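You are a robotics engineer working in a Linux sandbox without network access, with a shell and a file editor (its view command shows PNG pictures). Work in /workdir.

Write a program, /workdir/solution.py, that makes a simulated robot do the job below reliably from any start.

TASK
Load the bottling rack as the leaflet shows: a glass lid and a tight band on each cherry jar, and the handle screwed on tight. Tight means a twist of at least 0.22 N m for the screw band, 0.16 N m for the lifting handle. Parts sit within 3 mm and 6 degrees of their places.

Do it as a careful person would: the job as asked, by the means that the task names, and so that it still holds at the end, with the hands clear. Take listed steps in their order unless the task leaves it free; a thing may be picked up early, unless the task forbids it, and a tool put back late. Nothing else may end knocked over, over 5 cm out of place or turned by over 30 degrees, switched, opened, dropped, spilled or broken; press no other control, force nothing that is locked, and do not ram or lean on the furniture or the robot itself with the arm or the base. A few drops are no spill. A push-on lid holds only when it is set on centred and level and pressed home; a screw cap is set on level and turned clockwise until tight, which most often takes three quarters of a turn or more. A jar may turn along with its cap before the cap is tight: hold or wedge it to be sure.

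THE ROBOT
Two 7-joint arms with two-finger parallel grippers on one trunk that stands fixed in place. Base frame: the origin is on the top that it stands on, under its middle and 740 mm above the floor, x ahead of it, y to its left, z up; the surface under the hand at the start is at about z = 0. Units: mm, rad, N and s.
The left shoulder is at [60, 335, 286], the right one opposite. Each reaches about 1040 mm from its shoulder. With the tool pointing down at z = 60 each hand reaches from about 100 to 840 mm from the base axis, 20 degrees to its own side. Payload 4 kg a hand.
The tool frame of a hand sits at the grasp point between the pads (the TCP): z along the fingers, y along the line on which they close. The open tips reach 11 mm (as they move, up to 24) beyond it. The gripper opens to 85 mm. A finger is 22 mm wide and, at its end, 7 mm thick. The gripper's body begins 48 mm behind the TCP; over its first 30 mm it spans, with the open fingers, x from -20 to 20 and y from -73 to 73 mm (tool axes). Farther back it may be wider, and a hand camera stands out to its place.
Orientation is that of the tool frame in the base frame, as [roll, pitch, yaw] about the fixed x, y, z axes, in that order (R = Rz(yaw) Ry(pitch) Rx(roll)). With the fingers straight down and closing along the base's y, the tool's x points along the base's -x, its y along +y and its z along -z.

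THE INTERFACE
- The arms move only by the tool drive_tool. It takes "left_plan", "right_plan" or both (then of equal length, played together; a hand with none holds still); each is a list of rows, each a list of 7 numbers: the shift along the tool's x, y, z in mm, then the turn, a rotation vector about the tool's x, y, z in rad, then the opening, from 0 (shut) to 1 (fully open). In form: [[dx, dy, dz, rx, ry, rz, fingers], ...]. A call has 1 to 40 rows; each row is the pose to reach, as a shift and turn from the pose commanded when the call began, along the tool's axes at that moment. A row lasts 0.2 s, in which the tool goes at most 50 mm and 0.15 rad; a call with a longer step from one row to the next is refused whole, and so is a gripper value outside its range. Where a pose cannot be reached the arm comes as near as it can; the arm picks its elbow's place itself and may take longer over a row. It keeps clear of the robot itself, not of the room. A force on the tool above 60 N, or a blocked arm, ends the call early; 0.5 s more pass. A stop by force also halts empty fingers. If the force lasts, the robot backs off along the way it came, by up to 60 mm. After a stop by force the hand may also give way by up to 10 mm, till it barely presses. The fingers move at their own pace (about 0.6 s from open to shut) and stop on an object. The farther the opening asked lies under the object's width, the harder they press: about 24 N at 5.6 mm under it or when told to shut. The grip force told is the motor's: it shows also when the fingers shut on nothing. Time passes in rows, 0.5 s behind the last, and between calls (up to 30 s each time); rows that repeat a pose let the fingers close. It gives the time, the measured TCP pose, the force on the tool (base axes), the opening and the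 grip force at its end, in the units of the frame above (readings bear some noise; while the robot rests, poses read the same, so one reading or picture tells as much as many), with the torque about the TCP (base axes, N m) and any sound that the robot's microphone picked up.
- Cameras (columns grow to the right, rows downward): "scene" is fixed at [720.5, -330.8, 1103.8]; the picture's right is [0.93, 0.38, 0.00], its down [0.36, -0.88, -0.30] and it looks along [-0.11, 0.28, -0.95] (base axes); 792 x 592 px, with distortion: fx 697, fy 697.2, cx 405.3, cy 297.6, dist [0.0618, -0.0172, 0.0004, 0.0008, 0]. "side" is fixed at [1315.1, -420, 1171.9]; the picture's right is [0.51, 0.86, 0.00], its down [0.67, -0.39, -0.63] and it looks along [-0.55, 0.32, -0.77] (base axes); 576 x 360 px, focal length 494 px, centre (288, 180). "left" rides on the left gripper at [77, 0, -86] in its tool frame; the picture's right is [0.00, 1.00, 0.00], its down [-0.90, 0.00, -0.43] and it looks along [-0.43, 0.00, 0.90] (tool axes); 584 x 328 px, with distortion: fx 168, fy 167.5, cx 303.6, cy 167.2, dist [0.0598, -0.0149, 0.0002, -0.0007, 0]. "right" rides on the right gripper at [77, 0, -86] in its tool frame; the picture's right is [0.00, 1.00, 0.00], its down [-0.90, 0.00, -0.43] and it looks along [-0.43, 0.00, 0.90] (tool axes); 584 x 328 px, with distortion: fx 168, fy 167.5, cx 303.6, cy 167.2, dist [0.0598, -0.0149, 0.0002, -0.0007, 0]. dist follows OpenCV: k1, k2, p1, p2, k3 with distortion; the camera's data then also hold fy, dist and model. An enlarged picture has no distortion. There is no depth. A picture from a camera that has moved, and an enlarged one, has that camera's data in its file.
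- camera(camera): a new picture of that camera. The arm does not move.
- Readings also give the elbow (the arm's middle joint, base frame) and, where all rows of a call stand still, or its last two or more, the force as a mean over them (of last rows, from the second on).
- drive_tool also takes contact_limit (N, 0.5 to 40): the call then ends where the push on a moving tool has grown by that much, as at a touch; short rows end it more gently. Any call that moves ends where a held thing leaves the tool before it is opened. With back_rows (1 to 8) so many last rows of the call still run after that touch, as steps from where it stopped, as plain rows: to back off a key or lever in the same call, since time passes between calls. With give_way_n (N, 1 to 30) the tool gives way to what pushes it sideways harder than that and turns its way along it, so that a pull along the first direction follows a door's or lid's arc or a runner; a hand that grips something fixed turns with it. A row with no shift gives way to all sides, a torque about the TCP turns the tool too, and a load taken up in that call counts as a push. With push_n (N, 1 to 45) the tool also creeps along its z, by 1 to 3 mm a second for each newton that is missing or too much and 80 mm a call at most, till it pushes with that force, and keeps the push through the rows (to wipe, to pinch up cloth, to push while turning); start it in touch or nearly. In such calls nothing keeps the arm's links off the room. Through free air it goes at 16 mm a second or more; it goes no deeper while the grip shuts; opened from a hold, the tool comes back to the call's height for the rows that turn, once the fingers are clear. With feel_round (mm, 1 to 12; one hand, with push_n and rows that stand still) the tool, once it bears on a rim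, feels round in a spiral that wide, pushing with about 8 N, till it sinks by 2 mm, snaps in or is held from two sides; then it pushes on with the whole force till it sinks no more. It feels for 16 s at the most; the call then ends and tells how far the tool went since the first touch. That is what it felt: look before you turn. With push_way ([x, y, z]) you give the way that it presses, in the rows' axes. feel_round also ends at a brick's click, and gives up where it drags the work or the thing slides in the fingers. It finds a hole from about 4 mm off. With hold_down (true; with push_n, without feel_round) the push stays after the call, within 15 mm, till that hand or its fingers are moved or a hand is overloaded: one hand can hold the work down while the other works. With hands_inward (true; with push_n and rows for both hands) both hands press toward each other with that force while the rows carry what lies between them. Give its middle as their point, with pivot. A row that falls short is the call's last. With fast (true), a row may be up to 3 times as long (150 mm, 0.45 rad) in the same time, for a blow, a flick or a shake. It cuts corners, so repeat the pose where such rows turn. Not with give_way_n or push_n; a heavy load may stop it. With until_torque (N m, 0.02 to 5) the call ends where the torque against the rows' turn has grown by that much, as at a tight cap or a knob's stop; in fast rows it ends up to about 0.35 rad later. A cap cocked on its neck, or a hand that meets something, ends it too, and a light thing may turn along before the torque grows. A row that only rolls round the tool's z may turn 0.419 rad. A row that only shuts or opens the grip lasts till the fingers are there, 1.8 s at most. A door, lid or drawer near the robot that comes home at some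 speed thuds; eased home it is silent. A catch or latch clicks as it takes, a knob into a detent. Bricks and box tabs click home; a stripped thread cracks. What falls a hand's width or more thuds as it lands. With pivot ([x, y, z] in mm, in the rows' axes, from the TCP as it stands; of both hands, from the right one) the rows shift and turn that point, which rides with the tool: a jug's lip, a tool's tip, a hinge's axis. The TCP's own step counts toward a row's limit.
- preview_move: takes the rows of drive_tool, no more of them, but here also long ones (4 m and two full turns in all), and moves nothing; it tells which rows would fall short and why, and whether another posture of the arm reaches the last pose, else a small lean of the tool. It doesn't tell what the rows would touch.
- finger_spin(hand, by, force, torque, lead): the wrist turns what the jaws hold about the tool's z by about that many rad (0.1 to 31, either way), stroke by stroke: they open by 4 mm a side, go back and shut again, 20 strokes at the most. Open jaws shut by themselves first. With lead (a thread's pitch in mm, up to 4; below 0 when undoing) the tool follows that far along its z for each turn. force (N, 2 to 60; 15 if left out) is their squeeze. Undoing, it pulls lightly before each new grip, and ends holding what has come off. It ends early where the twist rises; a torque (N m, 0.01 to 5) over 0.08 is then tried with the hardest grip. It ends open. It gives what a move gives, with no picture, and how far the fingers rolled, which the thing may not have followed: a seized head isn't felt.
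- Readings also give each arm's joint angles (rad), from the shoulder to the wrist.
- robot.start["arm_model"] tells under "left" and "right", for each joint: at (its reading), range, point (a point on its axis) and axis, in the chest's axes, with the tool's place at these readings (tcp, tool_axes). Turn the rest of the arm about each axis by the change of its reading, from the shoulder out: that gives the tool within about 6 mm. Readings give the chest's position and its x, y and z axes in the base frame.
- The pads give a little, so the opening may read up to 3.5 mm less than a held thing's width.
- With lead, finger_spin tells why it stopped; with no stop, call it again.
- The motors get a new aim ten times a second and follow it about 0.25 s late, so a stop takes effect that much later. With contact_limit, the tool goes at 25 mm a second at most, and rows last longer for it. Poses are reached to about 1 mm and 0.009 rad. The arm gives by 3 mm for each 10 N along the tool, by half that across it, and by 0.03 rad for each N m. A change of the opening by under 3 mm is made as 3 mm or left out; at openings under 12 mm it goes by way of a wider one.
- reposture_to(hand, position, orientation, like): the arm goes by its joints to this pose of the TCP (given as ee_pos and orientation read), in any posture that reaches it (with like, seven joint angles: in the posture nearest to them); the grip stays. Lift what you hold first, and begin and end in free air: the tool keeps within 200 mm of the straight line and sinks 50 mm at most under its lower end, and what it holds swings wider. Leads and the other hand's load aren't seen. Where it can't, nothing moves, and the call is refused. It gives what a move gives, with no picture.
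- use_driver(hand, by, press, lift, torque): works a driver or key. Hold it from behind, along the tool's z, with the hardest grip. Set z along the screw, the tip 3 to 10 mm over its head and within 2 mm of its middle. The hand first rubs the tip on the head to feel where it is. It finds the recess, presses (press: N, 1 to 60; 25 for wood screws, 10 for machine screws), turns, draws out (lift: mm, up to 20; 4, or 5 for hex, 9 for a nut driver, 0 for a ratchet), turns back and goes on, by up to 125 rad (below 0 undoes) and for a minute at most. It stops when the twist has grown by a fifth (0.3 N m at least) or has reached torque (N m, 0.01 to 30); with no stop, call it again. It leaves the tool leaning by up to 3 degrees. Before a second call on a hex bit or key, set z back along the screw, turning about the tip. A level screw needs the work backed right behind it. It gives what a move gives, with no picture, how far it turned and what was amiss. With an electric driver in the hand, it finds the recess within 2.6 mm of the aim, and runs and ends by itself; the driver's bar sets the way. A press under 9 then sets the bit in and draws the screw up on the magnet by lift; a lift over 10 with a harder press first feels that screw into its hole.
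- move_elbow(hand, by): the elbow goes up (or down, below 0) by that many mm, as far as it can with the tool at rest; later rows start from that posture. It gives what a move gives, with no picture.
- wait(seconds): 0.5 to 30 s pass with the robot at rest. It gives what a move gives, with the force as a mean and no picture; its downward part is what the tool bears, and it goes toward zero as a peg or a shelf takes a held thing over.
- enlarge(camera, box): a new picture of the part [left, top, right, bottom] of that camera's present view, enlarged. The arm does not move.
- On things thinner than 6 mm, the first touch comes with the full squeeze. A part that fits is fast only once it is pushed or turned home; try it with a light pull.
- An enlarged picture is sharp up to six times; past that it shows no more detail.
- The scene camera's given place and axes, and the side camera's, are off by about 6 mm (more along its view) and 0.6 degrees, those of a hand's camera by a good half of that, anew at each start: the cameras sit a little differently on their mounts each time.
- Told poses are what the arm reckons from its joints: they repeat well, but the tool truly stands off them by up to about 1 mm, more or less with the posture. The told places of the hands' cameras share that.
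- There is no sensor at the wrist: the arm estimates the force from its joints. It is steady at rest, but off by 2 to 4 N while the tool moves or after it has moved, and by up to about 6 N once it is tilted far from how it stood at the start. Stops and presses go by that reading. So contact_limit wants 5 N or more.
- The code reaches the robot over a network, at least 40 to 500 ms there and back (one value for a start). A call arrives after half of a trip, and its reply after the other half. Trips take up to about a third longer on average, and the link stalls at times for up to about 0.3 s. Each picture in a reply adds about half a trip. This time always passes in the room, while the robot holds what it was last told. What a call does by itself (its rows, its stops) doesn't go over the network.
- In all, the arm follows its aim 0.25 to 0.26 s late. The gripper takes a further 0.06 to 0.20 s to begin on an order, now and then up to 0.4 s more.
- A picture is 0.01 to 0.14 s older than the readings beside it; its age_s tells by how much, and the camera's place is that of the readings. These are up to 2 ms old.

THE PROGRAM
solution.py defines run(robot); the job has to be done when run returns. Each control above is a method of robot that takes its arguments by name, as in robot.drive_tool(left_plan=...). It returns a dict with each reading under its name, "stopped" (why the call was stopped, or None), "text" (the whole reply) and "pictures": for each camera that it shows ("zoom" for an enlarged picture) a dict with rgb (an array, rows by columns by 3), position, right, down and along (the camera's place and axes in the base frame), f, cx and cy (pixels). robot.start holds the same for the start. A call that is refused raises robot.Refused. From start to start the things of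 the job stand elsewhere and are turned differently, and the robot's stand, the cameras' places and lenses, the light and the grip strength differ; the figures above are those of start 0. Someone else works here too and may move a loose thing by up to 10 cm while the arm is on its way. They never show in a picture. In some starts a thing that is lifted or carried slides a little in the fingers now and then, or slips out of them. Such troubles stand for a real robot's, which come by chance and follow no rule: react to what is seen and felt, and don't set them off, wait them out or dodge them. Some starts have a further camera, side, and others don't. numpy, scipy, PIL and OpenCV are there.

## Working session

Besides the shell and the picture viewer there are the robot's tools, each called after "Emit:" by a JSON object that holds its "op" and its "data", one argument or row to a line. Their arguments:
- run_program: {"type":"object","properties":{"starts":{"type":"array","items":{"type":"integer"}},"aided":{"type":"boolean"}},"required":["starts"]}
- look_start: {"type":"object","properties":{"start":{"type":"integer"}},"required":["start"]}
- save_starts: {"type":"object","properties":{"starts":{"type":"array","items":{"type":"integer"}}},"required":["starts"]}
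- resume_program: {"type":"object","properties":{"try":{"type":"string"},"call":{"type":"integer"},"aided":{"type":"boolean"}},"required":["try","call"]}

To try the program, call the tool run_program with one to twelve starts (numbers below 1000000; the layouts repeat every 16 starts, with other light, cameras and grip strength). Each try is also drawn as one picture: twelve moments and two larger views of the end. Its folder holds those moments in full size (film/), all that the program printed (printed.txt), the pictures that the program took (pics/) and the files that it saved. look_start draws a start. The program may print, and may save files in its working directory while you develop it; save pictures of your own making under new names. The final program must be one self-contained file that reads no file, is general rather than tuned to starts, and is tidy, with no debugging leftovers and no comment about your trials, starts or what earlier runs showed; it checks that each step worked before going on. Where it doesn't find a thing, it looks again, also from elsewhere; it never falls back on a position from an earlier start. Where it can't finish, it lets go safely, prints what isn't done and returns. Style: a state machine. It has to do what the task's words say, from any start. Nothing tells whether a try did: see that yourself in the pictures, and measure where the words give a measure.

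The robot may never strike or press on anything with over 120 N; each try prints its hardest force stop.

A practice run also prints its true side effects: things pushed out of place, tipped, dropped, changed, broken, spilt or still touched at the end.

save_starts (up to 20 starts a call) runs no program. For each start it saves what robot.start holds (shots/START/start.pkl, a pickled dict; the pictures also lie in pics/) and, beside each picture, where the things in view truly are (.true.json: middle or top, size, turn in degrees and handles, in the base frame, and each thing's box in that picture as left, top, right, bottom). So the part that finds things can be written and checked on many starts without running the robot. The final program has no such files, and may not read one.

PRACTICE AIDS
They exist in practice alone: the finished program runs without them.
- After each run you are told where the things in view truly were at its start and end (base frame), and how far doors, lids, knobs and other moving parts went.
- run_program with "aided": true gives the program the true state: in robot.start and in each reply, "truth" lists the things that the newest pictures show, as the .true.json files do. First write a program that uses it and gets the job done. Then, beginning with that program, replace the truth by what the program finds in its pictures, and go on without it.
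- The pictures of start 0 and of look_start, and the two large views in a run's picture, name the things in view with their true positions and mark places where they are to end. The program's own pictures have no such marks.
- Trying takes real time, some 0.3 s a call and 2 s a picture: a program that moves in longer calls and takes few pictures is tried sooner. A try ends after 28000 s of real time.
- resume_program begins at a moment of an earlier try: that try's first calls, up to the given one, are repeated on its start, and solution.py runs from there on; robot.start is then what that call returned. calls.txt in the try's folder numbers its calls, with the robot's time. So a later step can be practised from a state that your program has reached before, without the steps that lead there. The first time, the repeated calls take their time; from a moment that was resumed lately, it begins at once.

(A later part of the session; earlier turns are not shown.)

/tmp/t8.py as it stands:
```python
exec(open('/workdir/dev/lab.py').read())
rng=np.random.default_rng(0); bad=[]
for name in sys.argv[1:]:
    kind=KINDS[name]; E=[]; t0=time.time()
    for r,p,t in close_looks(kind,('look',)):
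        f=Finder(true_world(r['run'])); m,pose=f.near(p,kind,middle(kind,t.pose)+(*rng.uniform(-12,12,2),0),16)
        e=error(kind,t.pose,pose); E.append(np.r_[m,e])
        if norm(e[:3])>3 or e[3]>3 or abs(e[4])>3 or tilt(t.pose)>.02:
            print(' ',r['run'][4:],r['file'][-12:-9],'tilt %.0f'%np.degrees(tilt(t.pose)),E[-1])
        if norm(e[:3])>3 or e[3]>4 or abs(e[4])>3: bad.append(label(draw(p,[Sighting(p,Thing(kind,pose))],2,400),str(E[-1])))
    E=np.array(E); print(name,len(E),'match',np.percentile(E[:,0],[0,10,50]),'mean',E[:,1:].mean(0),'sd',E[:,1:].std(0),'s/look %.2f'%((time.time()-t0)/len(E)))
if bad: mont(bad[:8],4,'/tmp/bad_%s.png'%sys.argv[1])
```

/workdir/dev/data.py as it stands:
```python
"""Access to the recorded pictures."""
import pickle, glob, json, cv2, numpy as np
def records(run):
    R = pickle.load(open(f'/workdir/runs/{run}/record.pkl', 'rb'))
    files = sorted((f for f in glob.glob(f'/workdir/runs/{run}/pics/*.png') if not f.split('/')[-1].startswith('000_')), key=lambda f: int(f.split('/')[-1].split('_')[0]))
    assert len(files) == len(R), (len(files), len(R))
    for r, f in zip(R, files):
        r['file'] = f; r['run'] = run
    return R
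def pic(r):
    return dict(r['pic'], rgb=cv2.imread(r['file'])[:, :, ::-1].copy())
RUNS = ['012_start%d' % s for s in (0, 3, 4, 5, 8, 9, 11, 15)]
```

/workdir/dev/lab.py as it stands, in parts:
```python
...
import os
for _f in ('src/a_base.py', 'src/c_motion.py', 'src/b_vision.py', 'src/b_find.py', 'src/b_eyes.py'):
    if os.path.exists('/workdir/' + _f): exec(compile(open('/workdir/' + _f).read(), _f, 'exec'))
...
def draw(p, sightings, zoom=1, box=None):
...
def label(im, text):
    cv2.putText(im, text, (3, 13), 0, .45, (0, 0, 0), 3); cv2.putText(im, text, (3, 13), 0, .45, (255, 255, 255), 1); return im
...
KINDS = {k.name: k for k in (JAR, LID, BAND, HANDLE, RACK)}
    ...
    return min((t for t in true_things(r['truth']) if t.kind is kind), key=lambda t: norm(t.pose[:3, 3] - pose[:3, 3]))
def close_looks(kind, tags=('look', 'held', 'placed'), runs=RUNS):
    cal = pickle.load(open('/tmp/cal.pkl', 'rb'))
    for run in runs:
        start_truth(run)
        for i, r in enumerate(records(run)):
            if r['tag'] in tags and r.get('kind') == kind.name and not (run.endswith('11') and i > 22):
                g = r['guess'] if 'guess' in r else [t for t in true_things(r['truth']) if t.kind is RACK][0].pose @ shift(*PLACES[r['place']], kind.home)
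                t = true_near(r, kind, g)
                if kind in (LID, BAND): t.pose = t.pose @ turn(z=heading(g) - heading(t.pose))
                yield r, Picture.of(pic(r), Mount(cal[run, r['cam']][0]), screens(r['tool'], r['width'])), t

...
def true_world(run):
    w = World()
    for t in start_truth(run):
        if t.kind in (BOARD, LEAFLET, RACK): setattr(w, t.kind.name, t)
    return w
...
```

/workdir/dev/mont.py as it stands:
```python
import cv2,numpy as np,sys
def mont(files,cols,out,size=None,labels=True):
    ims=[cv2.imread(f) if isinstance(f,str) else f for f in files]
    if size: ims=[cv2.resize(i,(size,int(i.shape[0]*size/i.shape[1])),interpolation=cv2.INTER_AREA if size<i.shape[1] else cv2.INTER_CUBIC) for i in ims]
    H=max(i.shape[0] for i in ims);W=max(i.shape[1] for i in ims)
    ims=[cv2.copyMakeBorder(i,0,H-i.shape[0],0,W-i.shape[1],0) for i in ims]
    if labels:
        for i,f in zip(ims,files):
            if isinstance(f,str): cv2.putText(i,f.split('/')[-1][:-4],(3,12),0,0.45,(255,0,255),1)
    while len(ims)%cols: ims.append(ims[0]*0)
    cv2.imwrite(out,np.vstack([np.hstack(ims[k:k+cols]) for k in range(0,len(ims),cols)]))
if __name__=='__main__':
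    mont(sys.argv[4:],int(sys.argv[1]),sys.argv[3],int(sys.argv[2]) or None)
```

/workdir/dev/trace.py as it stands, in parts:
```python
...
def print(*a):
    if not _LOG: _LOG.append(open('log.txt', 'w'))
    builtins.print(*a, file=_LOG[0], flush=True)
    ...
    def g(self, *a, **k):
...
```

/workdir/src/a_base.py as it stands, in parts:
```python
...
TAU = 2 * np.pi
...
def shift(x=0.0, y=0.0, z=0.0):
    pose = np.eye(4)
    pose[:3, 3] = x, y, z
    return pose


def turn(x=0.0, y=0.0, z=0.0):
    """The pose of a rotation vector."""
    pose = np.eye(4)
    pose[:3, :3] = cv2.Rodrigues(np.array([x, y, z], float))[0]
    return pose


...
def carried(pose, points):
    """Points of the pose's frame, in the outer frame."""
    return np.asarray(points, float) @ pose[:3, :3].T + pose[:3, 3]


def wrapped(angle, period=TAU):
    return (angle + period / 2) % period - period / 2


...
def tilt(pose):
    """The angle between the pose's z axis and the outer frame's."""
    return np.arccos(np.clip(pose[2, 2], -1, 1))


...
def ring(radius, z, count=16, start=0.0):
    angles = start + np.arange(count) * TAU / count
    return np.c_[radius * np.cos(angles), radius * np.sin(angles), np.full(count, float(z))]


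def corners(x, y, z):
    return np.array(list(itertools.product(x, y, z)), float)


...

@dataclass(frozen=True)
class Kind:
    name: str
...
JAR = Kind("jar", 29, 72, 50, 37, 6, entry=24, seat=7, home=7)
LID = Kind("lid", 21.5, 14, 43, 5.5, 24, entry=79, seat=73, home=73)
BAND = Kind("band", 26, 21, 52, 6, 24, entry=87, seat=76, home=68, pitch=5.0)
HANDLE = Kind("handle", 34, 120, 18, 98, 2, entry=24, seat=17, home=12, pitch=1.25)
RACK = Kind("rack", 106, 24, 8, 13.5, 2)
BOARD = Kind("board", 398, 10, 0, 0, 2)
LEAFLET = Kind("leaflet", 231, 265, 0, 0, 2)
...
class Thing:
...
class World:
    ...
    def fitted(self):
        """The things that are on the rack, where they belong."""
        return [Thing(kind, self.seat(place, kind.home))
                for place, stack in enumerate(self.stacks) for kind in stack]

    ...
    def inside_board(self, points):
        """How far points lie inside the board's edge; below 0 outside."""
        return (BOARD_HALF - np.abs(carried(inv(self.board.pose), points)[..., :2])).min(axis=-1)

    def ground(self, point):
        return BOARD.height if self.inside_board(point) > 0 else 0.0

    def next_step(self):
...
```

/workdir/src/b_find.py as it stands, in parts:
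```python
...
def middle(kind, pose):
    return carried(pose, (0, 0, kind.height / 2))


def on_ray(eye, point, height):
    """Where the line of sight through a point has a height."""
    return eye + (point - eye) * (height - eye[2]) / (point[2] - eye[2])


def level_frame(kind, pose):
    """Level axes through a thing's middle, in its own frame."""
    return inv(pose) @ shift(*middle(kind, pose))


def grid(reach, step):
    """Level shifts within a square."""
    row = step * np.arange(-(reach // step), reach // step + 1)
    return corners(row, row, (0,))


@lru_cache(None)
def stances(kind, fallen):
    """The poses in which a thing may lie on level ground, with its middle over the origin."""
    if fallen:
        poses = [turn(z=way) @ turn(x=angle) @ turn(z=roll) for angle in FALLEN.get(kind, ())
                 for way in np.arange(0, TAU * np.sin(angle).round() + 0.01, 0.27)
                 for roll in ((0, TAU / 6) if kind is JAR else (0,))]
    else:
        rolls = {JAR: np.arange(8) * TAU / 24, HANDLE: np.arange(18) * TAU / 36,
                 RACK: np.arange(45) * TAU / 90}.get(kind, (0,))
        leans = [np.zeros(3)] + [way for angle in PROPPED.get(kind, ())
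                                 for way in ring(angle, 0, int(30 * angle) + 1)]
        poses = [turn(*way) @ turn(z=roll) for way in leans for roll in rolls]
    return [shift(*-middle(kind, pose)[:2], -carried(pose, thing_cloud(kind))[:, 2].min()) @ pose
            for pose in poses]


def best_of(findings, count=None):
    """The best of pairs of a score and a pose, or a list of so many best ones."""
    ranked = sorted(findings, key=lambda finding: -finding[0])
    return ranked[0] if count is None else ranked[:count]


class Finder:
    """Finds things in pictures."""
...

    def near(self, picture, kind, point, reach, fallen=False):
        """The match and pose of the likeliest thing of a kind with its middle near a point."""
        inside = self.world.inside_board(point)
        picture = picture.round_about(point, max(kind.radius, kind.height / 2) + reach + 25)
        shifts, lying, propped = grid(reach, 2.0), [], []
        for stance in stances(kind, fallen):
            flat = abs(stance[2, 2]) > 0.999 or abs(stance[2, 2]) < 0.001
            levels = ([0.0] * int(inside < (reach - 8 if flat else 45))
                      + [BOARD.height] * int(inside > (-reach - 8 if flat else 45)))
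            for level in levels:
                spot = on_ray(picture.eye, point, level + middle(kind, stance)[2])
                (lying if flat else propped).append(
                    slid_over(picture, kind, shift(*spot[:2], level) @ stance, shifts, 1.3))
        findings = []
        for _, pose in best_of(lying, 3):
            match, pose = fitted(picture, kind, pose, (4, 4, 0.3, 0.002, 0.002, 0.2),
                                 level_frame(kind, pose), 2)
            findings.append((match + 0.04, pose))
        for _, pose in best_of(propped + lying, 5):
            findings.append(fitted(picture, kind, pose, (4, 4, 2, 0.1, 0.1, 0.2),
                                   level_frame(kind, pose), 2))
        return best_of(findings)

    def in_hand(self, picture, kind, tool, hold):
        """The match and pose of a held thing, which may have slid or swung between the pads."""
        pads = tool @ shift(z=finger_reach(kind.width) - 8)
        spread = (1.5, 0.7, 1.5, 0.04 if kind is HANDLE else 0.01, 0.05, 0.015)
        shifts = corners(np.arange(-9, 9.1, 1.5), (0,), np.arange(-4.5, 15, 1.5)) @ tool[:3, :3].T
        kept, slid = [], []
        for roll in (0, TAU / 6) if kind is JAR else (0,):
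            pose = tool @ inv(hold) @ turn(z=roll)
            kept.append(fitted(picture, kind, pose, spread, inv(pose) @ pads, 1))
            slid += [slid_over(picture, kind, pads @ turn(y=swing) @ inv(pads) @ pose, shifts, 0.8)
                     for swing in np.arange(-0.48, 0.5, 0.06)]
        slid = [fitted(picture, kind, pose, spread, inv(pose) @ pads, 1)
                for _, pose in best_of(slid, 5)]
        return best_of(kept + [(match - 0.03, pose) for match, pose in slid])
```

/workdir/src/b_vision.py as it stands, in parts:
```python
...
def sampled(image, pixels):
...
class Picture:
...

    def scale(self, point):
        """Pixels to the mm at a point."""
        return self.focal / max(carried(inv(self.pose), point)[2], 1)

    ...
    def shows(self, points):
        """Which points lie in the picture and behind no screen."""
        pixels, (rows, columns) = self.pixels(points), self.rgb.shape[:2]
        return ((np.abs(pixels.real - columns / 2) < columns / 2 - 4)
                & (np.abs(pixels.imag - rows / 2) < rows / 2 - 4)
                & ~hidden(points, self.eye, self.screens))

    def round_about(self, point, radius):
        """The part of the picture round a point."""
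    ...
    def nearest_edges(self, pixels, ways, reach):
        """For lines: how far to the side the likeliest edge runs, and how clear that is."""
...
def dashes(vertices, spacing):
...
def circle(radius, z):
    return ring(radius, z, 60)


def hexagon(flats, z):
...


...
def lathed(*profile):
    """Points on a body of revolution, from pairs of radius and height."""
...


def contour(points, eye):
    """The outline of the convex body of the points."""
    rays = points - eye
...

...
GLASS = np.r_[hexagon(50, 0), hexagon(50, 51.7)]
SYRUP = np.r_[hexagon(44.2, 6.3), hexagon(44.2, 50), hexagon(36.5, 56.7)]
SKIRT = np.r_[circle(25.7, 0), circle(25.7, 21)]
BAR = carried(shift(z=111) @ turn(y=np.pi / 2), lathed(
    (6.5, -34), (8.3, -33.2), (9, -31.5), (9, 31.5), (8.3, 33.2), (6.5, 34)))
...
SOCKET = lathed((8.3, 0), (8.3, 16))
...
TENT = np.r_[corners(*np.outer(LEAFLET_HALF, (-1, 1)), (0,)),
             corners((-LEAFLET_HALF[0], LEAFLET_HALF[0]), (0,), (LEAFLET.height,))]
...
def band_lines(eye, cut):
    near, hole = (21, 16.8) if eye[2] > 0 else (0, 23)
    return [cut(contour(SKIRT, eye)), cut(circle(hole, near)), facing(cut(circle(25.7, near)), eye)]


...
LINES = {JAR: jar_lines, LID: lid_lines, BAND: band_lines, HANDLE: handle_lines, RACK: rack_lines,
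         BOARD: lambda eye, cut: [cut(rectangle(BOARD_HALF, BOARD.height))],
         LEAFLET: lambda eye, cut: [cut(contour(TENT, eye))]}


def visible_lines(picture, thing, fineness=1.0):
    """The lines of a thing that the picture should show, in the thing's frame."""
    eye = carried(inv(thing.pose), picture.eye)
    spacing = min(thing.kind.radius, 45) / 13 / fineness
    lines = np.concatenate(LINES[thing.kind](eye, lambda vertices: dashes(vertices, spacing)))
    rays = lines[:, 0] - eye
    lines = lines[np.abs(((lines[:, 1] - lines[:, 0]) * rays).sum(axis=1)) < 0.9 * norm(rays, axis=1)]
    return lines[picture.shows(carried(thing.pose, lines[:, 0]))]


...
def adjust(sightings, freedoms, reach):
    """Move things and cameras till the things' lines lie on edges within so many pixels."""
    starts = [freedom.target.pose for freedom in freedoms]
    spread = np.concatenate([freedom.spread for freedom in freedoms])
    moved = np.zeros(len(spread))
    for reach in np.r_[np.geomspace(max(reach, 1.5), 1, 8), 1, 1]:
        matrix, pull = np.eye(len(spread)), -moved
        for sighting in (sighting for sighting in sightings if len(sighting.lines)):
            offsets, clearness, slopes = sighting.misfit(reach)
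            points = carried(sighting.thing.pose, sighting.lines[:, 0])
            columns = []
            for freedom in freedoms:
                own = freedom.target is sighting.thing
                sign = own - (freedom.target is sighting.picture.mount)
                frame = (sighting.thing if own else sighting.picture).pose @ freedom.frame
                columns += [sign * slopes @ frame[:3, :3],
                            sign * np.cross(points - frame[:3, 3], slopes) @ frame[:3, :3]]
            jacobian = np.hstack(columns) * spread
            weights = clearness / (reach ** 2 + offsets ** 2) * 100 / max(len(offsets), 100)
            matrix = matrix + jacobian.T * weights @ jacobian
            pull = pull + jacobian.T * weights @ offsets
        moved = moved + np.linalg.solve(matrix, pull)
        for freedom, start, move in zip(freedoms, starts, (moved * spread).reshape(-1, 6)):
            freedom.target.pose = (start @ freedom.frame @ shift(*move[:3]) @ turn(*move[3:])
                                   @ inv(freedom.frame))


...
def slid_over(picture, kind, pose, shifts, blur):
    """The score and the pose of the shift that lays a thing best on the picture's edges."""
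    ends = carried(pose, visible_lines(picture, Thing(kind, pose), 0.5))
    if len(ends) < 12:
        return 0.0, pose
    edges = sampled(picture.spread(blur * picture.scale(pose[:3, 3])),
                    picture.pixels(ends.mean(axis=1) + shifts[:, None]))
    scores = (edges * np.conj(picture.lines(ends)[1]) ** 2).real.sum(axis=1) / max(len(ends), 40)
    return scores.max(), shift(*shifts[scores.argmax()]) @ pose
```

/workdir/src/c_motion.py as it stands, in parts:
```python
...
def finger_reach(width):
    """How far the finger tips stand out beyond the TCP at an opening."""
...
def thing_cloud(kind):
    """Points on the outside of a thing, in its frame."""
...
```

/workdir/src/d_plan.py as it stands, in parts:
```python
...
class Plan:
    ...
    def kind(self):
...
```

View /tmp/bad_lid.png

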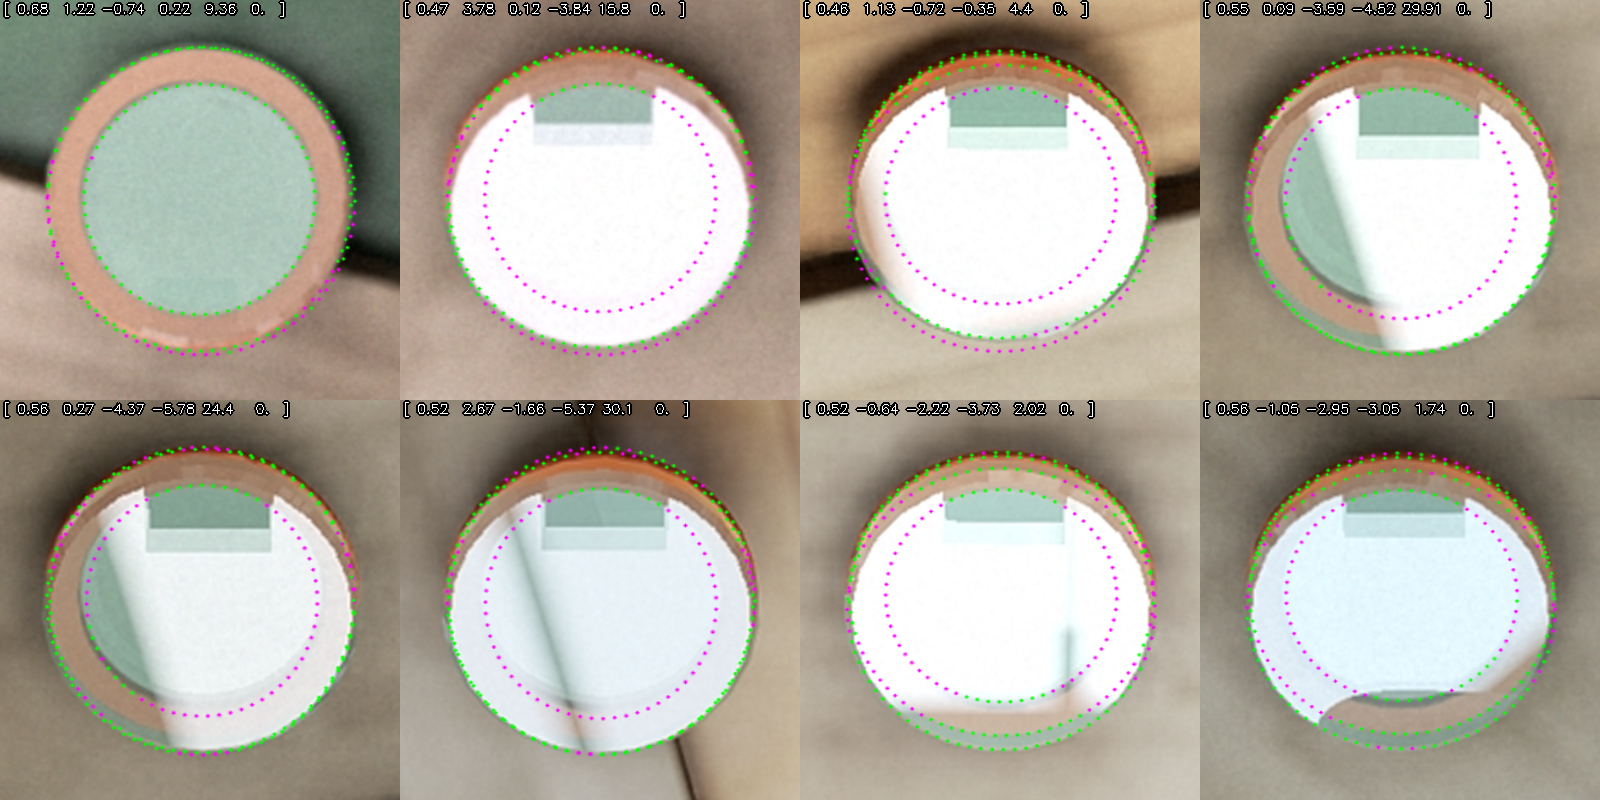

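View /tmp/bad_jar.png

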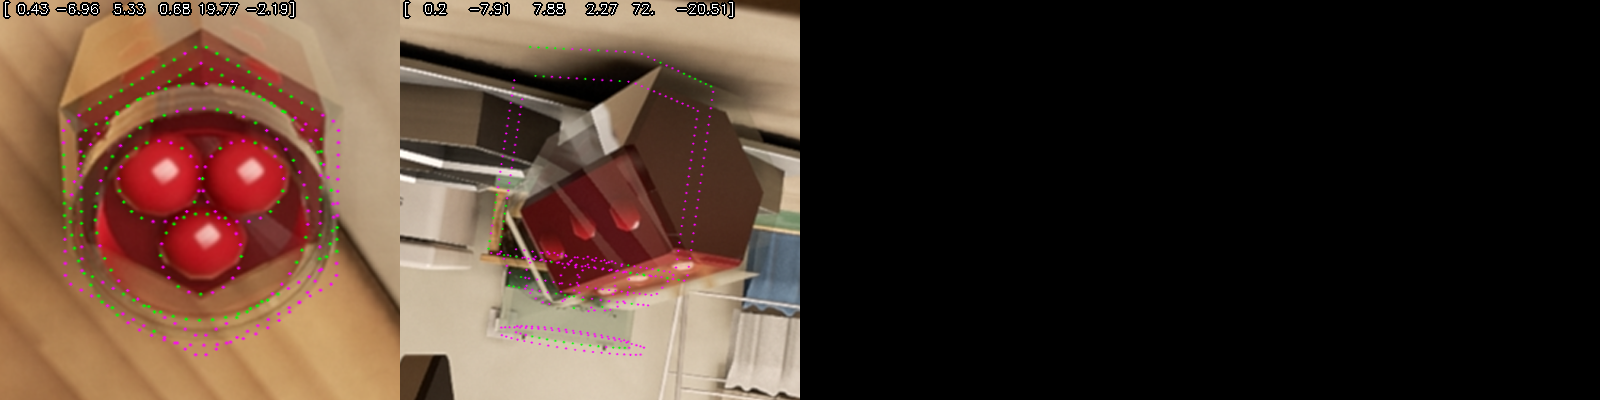

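```bash
cd /workdir; python3 - <<'E'
s=open('src/b_vision.py').read()
a=s.index('def visible_lines'); b=s.index('@dataclass\nclass Freedom')
s=s[:a]+'''SPACING = {JAR: 2.4, LID: 1.7, BAND: 1.6, HANDLE: 1.4, RACK: 3.5, BOARD: 8, LEAFLET: 6}


# ------------------------------------------------------------------------------- fitting

class Sighting:
    """The lines of a thing that a picture should show, in the thing's frame.

    Lines that lie within the blur (in pixels) of each other share their weight."""

    def __init__(self, picture, thing, blur=1.0, sparse=1.0):
        self.picture, self.thing = picture, thing
        eye, spacing = carried(inv(thing.pose), picture.eye), SPACING[thing.kind] * sparse
        lines = np.concatenate(LINES[thing.kind](eye, lambda edge: dashes(edge, spacing)))
        self.lines = lines[picture.shows(carried(thing.pose, lines[:, 0]))]
        pixels, ways = (values.astype(np.complex64) for values in picture.lines(self.ends))
        gaps = (pixels - pixels[:, None]) * np.conj(ways[:, None])
        stride = np.float32(spacing * picture.scale(self.ends[:, :1]))
        overlap = (np.maximum(1 - np.abs(gaps.real) / stride, 0)
                   * np.maximum(1 - np.abs(gaps.imag) / np.float32(3 * blur), 0)
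                   * np.maximum((ways ** 2 * np.conj(ways[:, None]) ** 2).real, 0))
        self.weights = sparse / np.maximum(overlap.sum(axis=1), 1)

    @property
    def ends(self):
        return carried(self.thing.pose, self.lines)

    def misfit(self, reach):
        """For each line: how far off its edge runs, how clear that is, and how the offset
        changes with a shift of the line."""
        picture, ends = self.picture, self.ends
        pixels, ways = picture.lines(ends)
        offsets, clearness = picture.nearest_edges(pixels, ways, reach)
        normals, rays = 1j * ways, (pixels - picture.centre) / picture.focal
        slopes = np.c_[normals.real, normals.imag, -(normals * np.conj(rays)).real]
        return offsets, clearness, slopes @ picture.pose[:3, :3].T * picture.scale(ends[:, :1])

    def evidence(self, clearness):
        """About 1 where a whole thing stands out clearly."""
        return clearness @ self.weights / np.sqrt(200 * max(self.weights.sum(), 60))

    def match(self):
        return self.evidence(self.misfit(1.0)[1]) if len(self.lines) else 0.0


'''+s[b:]
s=s.replace('''        """Pixels to the mm at a point."""
        return self.focal / max(carried(inv(self.pose), point)[2], 1)''','''        """Pixels to the mm at points."""
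        return self.focal / np.maximum(carried(inv(self.pose), points)[..., 2], 1)''').replace("def scale(self, point)","def scale(self, points)")
s=s.replace("points = carried(sighting.thing.pose, sighting.lines[:, 0])","points = sighting.ends[:, 0]")
s=s.replace("weights = clearness / (reach ** 2 + offsets ** 2) * 100 / max(len(offsets), 100)","weights = 0.5 * sighting.weights * clearness / (reach ** 2 + offsets ** 2)")
a=s.index("    ends = carried(pose, visible_lines")
s=s[:a]+'''    sigma = max(blur * picture.scale(pose[:3, 3]), 1)
    sighting = Sighting(picture, Thing(kind, pose), sigma, sparse=2)
    if len(sighting.lines) < 12:
        return 0.0, pose
    ends = sighting.ends
    edges = sampled(picture.spread(sigma), picture.pixels(ends.mean(axis=1) + shifts[:, None]))
    scores = sighting.evidence((edges * np.conj(picture.lines(ends)[1]) ** 2).real)
    return scores.max(), shift(*shifts[scores.argmax()]) @ pose
'''
s=s.replace("circle(25.7, 0), circle(25.7, 21)","circle(25.6, 0), circle(25.6, 21)").replace("(21, 16.8)","(21, 16.7)").replace("circle(25.7, near)","circle(25.6, near)")
s=s.replace('''[cut(contour(TENT, eye))]}


SPACING''','''[cut(contour(TENT, eye))]}
SPACING''')
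open('src/b_vision.py','w').write(s)

s=open('src/a_base.py').read()
s=s.replace('''    def ground(self, point):
        return BOARD.height if self.inside_board(point) > 0 else 0.0
''','''    def inside_rack(self, points):
        return 80 - np.abs(carried(inv(self.rack.pose), points)[..., :2]).max(axis=-1)

    def ground(self, points, margin=0.0):
        """The height of the table or the board, taken as wider by a margin."""
        return BOARD.height * (self.inside_board(points) > -margin)
''')
open('src/a_base.py','w').write(s)

s=open('src/b_find.py').read()
a=s.index('    def near('); b=s.index('    def in_hand')
s=s[:a]+'''    def doubt(self, kind, pose):
        """How much speaks against a thing resting in a pose: it sinks in, floats or would tip."""
        world, points = self.world, carried(pose, underside(kind))
        if kind is not RACK and world.rack and world.inside_rack(points).max() > 0:
            return 0.05
        sunk = (world.ground(points, -4) - points[:, 2]).max()
        afloat = (points[:, 2] - world.ground(points, 4)).min()
        doubt = 0.02 * np.clip(max(sunk, afloat) - 1.5, 0, 10)
        if np.abs(wrapped(tilt(pose), np.pi / 2)) < 0.01:
            return doubt
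        straddles = world.ground(points, 4).max() > world.ground(points, -4).min()
        return doubt + (0.03 if straddles else 0.2)

    def near(self, picture, kind, point, reach, fallen=False):
        """The match and pose of the likeliest thing of a kind with its middle near a point."""
        inside = self.world.inside_board(point)
        picture = picture.round_about(point, max(kind.radius, kind.height / 2) + reach + 25)
        shifts, lying, propped = grid(reach, 2.0), [], []
        for stance in stances(kind, fallen):
            flat = np.abs(wrapped(tilt(stance), np.pi / 2)) < 0.01
            levels = ([0.0] * int(inside < (reach - 8 if flat else 45))
                      + [BOARD.height] * int(inside > (-reach - 8 if flat else 45)))
            for level in levels:
                spot = on_ray(picture.eye, point, level + middle(kind, stance)[2])
                score, pose = slid_over(picture, kind, shift(*spot[:2], level) @ stance, shifts, 1.2)
                (lying if flat else propped).append((score - self.doubt(kind, pose) / 2, pose))
        findings = [fitted(picture, kind, pose, spread, level_frame(kind, pose), 2)
                    for guesses, spread in ((best_of(lying, 3), (4, 4, 0.3, 0.002, 0.002, 0.2)),
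                                            (best_of(lying, 1), (4, 4, 1, 0.1, 0.1, 0.2)),
                                            (best_of(propped, 5), (4, 4, 1, 0.1, 0.1, 0.2)))
                    for _, pose in guesses]
        return best_of([(match - self.doubt(kind, pose), pose) for match, pose in findings])

'''+s[b:]
s=s.replace('''@lru_cache(None)
def stances''','''@lru_cache(None)
def underside(kind):
    """Points on which a thing may rest."""
    return {JAR: np.r_[GLASS, hexagon(25, 0), ring(21.5, 72)], HANDLE: np.r_[BAR, SOCKET],
            LID: lathed((8, 0), (16.5, 0), (21.5, 6), (21.5, 14)), BAND: SKIRT,
            RACK: corners((-70, 70), (-70, 70), (0,))}[kind]


@lru_cache(None)
def stances''').replace("-carried(pose, thing_cloud(kind))[:, 2].min()","-carried(pose, underside(kind))[:, 2].min()")
open('src/b_find.py','w').write(s)
E
export OMP_NUM_THREADS=1; sed -i "s/def close_looks(kind, tags=('look', 'held', 'placed'), runs=RUNS):/def close_looks(kind, tags=('look', 'held', 'placed'), runs=RUNS, fallen=False):/; s/not (run.endswith('11') and i > 22)/(run.endswith('11') and i > 17) == fallen/" dev/lab.py
python3 /tmp/t8.py jar handle rack > /tmp/o1 & python3 /tmp/t8.py lid band; wait; cat /tmp/o1
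```

```text
  start0 205 tilt 31 [ 0.59  1.23 -1.28  1.36 11.81  0.  ]
  start3 193 tilt 36 [ 0.56 -0.68 -0.84 -0.65  0.43  0.  ]
  start4 175 tilt 20 [ 0.34  1.32 -0.67 -0.91  9.49  0.  ]
lid 38 match [0.28 0.42 0.6 ] mean [ 0.3  -0.44 -0.46  0.74  0.  ] sd [0.98 0.85 0.52 2.36 0.  ] s/look 0.20
  start0 400 tilt 21 [ 0.81 -1.23  0.   -0.58  0.67  0.  ]
  start0 444 tilt 19 [ 0.79 -0.39  0.05 -0.6   5.17  0.  ]
  start3 666 tilt 12 [ 0.84 -1.09  0.8  -1.44  0.71  0.  ]
  start8 370 tilt 15 [ 0.73 -1.6  -0.04 -1.17  0.7   0.  ]
  start15 216 tilt 19 [ 0.77  1.3   0.49 -0.77 14.27  0.  ]
  start15 259 tilt 18 [ 0.82  0.52  0.13 -1.12  0.81  0.  ]
  start15 302 tilt 12 [ 0.84  0.13  0.24 -1.95  1.46  0.  ]
band 72 match [0.65 0.82 0.87] mean [-0.59  0.05 -1.11  0.56  0.  ] sd [0.9  0.86 0.4  1.74 0.  ] s/look 0.15
  start9 112 tilt 21 [ 0.48 -1.67  0.58  0.44  0.95 -0.  ]
  start11 033 tilt 16 [ 0.51  0.16  1.28 -1.61  3.73 -0.68]
jar 54 match [0.48 0.56 0.7 ] mean [-0.12 -0.65 -0.29  0.23 -0.39] sd [0.73 0.89 0.32 0.51 0.59] s/look 0.71
handle 7 match [0.55 0.55 0.57] mean [-0.39  0.3   0.09  0.26 -0.13] sd [0.77 0.55 0.15 0.22 0.3 ] s/look 0.13
  start15 033 tilt 5 [ 0.93  0.49 -0.24  0.28  1.55 -0.99]
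rack 2 match [0.93 0.96 1.06] mean [ 0.6   0.    0.3   0.83 -1.06] sd [0.11 0.24 0.02 0.72 0.06] s/look 0.49
```

```bash
cd /workdir; python3 - <<'E'
s=open('src/b_find.py').read()
a=s.index('    def in_hand')
s=s[:a]+'''    def in_hand(self, picture, kind, tool, hold):
        """The match and pose of a held thing, which may have slid or swung between the pads."""
        pads = tool @ shift(z=finger_reach(kind.width) - 8)
        rock = 0.03 if kind is HANDLE else 0.005
        shifts = corners(np.arange(-9, 9.1, 1.5), (0,), np.arange(-4.5, 15, 1.5)) @ tool[:3, :3].T
        findings, slid = [], []
        for roll in (0, TAU / 6) if kind is JAR else (0,):
            pose = tool @ inv(hold) @ turn(z=roll)
            findings.append(fitted(picture, kind, pose, (0.7, 0.7, 0.3, rock, 0.005, 0.01),
                                   inv(pose) @ pads, 1))
            slid += [slid_over(picture, kind, pads @ turn(y=swing) @ inv(pads) @ pose, shifts, 0.8)
                     for swing in np.arange(-0.48, 0.5, 0.06)]
        for _, pose in best_of(slid, 6):
            match, pose = fitted(picture, kind, pose, (1.5, 0.7, 1.5, rock, 0.05, 0.01),
                                 inv(pose) @ pads, 1)
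            findings.append((0.88 * match, pose))
        return best_of(findings)
'''
open('src/b_find.py','w').write(s)
E
cat > /tmp/t9.py <<'E'
exec(open('/workdir/dev/lab.py').read())
rng=np.random.default_rng(0); bad=[]
for name in sys.argv[1:]:
    kind=KINDS[name]; E=[]; D=[]; t0=time.time(); L=None
    for r,p,t in close_looks(kind,('look','held')):
        f=Finder(true_world(r['run']))
        if r['tag']=='look':
            m,pose=f.near(p,kind,middle(kind,t.pose),4); L=(middle(kind,pose)-middle(kind,t.pose))@r['tool'][:3,:3]; continue
        T=r['tool']; g=r['guess']; hold=inv(g)@T
        m,pose=f.in_hand(p,kind,T,hold)
        def err(a,b):
            ax=(b[:3,2]-a[:3,2])@T[:3,:3]; return np.r_[(b[:3,3]-a[:3,3])@T[:3,:3],np.degrees(ax[:2])]
        e=err(g,pose); E.append(np.r_[m,e,e[0]-L[0]])
        pads=T@shift(z=finger_reach(kind.width)-8); d=(rng.uniform(-5,5),rng.uniform(0,7),rng.uniform(-.25,.25))
        g2=pads@inv(shift(d[0],0,d[1])@turn(y=d[2]))@inv(pads)@g
        m2,pose2=f.in_hand(p,kind,T,inv(g2)@T); e2=err(pose,pose2); D.append(e2)
        if norm(e[:3])>2 or abs(e[3:]).max()>2 or abs(e2[0])>1.5 or abs(e2[3])>4:
            print(' ',r['run'][4:],r['file'][-12:-9],'tilt %.0f'%np.degrees(tilt(t.pose)),E[-1],'slid',round(m2,2),e2)
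            bad.append(label(draw(p,[Sighting(p,Thing(kind,pose2 if abs(e2[0])>1.5 or abs(e2[3])>4 else pose))],2,400),r['file'][-12:-9]+str(e2)))
    E=np.array(E); print(name,len(E),'match',np.percentile(E[:,0],[0,10,50]),'med',np.median(E[:,1:],0),'mad',1.5*np.median(abs(E[:,1:]-np.median(E[:,1:],0)),0),'slid med',np.median(D,0),'mad',1.5*np.median(np.abs(D-np.median(D,0)),0),'s %.2f'%((time.time()-t0)/len(E)))
if bad: mont(bad[:8],4,'/tmp/bad_%s.png'%sys.argv[1])
E
export OMP_NUM_THREADS=1; python3 /tmp/t9.py jar handle rack > /tmp/o1 & python3 /tmp/t9.py lid band; wait; cat /tmp/o1
```

```text
  start0 164 tilt 0 [ 0.55  1.63  1.    0.92 -0.48  0.01 -0.13] slid 0.55 [ 0.03 -0.   -0.03 -0.03 -0.  ]
  start0 180 tilt 0 [ 0.56  2.04 -0.33  0.64 -0.65 -0.09  0.36] slid 0.56 [-0.32 -0.01  0.38  0.37  0.06]
  start0 195 tilt 0 [ 0.55  1.95 -0.43  0.41 -0.3  -0.06  0.55] slid 0.55 [ 0.19 -0.   -0.23 -0.23 -0.01]
  start0 211 tilt 0 [ 0.35 -0.47 -1.46  0.3  -0.08  0.18 -1.99] slid 0.24 [  6.02   0.79  -6.16 -15.47  -0.17]
  start3 163 tilt 0 [ 0.5   1.5  -0.27  4.82 -0.48 -0.07  0.56] slid 0.5 [ 0.    0.   -0.    0.   -0.01]
  start4 211 tilt 0 [ 0.6   2.3   0.09 -0.15 -0.01 -0.12  0.3 ] slid 0.6 [-0.03 -0.    0.03  0.03 -0.  ]
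  start8 223 tilt 0 [ 0.53 -2.36  1.65  0.73  0.73 -0.05 -0.87] slid 0.53 [ 0.01 -0.04  0.   -0.02  0.02]
lid 34 match [0.35 0.53 0.63] med [ 0.16  0.14  0.43 -0.34 -0.04  0.33] mad [1.02 1.03 0.33 0.22 0.08 0.41] slid med [ 0.01  0.    0.   -0.03 -0.  ] mad [0.34 0.01 0.4  0.36 0.02] s 0.41
  start0 361 tilt 0 [ 0.74 -2.04  0.1  -0.15 -0.33 -0.27 -0.5 ] slid 0.65 [ 0.12  0.01 -0.07 -0.22 -0.07]
  start4 503 tilt 0 [ 0.52 -2.02 -0.34 -0.2   0.41 -0.08 -0.36] slid 0.52 [-0.02 -0.05  0.   -0.02 -0.07]
  start8 390 tilt 0 [ 0.59 -2.44 -0.1   0.57 -0.8  -0.17 -0.61] slid 0.59 [-0.01  0.    0.    0.01 -0.01]
  start15 221 tilt 12 [ 0.41 -0.33  1.22  1.73  5.58  0.32 -1.1 ] slid 0.41 [-0.12 -0.01 -0.53  0.98  0.03]
  start15 264 tilt 0 [ 0.84 -1.21  0.64  1.69  0.19  0.08 -1.31] slid 0.74 [-0.07 -0.01  0.06  0.06  0.03]
band 50 match [0.41 0.59 0.65] med [-0.7  -0.37  0.39 -0.08 -0.04 -0.04] mad [0.86 0.6  0.47 0.26 0.14 0.48] slid med [-0.09  0.    0.04  0.01 -0.  ] mad [0.29 0.03 0.17 0.53 0.06] s 0.41
  start0 059 tilt 0 [ 0.5  -3.1   0.05 -0.05  0.39  0.26 -1.34] slid 0.5 [ 0.    0.01 -0.    0.   -0.02]
  start4 077 tilt 0 [ 0.64 -0.66 -1.39  0.38 -0.01  0.21 -0.52] slid 0.39 [-1.53  0.97  2.   -0.   -0.24]
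  start4 149 tilt 0 [ 0.58 -2.68  0.67  0.17 -0.04 -0.18 -0.93] slid 0.58 [-0.  0.  0. -0. -0.]
  start5 059 tilt 0 [ 0.67 -1.04  1.14  0.39  0.26  0.17 -0.36] slid 0.39 [ 6.35 -0.98 -2.08 -5.16  0.11]
  start8 113 tilt 0 [ 0.37 -0.76 -0.41 -0.02  0.14  0.1   1.52] slid 0.34 [ 6.43  0.75 -3.23 -4.65 -0.24]
  start8 129 tilt 0 [ 0.29 -9.46  0.23  3.84  1.98 -0.   -7.58] slid 0.3 [ 0.58 -0.02  1.28  0.16  0.38]
  start8 144 tilt 0 [ 0.35  4.92  0.24 -2.73 -3.11 -0.25  6.51] slid 0.35 [-12.31  -0.6    8.81   4.2    0.25]
  start8 161 tilt 0 [ 0.36 -5.42  0.07  5.58 -0.21  0.2  -3.82] slid 0.35 [-0.54 -0.1   2.1  -0.62  0.  ]
  start9 041 tilt 0 [ 0.37 -4.94  0.46  7.47 -1.13 -0.18 -4.3 ] slid 0.37 [-0.06  0.03  0.08 -0.03 -0.11]
  start9 059 tilt 0 [ 0.37 -4.17  0.2   6.43 -0.75  0.11 -3.37] slid 0.37 [-0.05  0.04  0.07 -0.   -0.02]
  start9 118 tilt 0 [ 0.43 -1.59 -0.61  1.67 -0.07  0.27  0.08] slid 0.4 [ 0.76  0.05 -1.23 -1.16  0.02]
  start9 185 tilt 0 [ 0.54 -2.33 -0.47  0.19  0.47 -0.22 -1.18] slid 0.54 [ 0.  0. -0.  0. -0.]
  start15 089 tilt 0 [ 0.59 -0.7   1.32  0.04 -0.02 -0.09 -0.82] slid 0.32 [ 7.28 -1.6  -3.35 -3.95  0.25]
jar 40 match [0.29 0.37 0.56] med [-0.73  0.38  0.11  0.05 -0.04 -0.38] mad [0.82 0.84 0.46 0.18 0.2  0.68] slid med [-0.02  0.    0.03 -0.   -0.  ] mad [0.12 0.03 0.14 0.07 0.04] s 1.12
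  start0 493 tilt 0 [ 0.46 -0.87  1.95 -0.34 -0.18 -0.84  0.64] slid 0.34 [-4.85 -0.91  1.16  2.1   0.45]
  start3 715 tilt 0 [ 0.44 -0.11 -1.36 -0.1  -0.25  0.44  0.2 ] slid 0.3 [ 9.83  0.76 -3.73 -4.03 -0.19]
  start4 533 tilt 0 [ 0.34  6.43 -0.21 -3.95 -3.44 -0.05  7.5 ] slid 0.36 [ 1.77 -0.06 -0.45 -0.78  0.03]
  start5 535 tilt 0 [ 0.42  0.97  1.04 -0.24 -0.03 -0.57  1.24] slid 0.37 [-2.41  0.15 -3.75  1.85  0.08]
  start8 556 tilt 0 [ 0.41  0.29 -0.92 -0.3  -0.47  0.06  0.52] slid 0.27 [ 5.63 -0.04  0.27 -5.88  0.17]
  start9 608 tilt 0 [ 0.31  0.31 -1.48 -0.04 -0.15  0.37  0.2 ] slid 0.3 [-20.7    2.28   4.9    9.13  -1.17]
  start15 350 tilt 0 [ 0.37  0.89  0.66 -0.55 -0.67 -0.09  0.26] slid 0.3 [ 6.97 -2.21 -2.39 -2.89  1.02]
handle 7 match [0.31 0.33 0.41] med [ 0.31 -0.21 -0.3  -0.25 -0.05  0.52] mad [0.87 1.73 0.3  0.33 0.62 0.48] slid med [ 1.77 -0.04 -0.45 -0.78  0.08] mad [7.8  1.2  2.92 4.32 0.41] s 0.34
rack 1 match [1.01 1.01 1.01] med [ 0.14  0.95 -0.04 -0.4  -0.19 -0.52] mad [0. 0. 0. 0. 0. 0.] slid med [ 0.01  0.    0.02 -0.05  0.01] mad [0. 0. 0. 0. 0.] s 1.04
```

```bash
cd /workdir; cat > /tmp/t10.py <<'E'
exec(open('/workdir/dev/lab.py').read())
ims=[]
for name,run,ids in (('jar','8',('129','161')),('jar','9',('041',)),('handle','4',('533',)),('handle','9',('608',)),('lid','0',('211',))):
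    kind=KINDS[name]
    for r,p,t in close_looks(kind,('held',),['012_start'+run]):
        if r['file'][-12:-9] in ids:
            T=r['tool']; g=r['guess']; pads=T@shift(z=finger_reach(kind.width)-8)
            m,pose=best_of([fitted(p,kind,g@turn(z=a),(.7,.7,.3,.005,.005,.01),inv(g@turn(z=a))@pads,1) for a in ((0,TAU/6) if kind is JAR else (0,))])
            ims.append(label(draw(p,[Sighting(p,Thing(kind,pose))],3,560),'%s %.2f'%(r['file'][-12:-9],m)))
mont(ims,3,'/tmp/m.png')
E
python3 /tmp/t10.py
```

```text
(no output)
```

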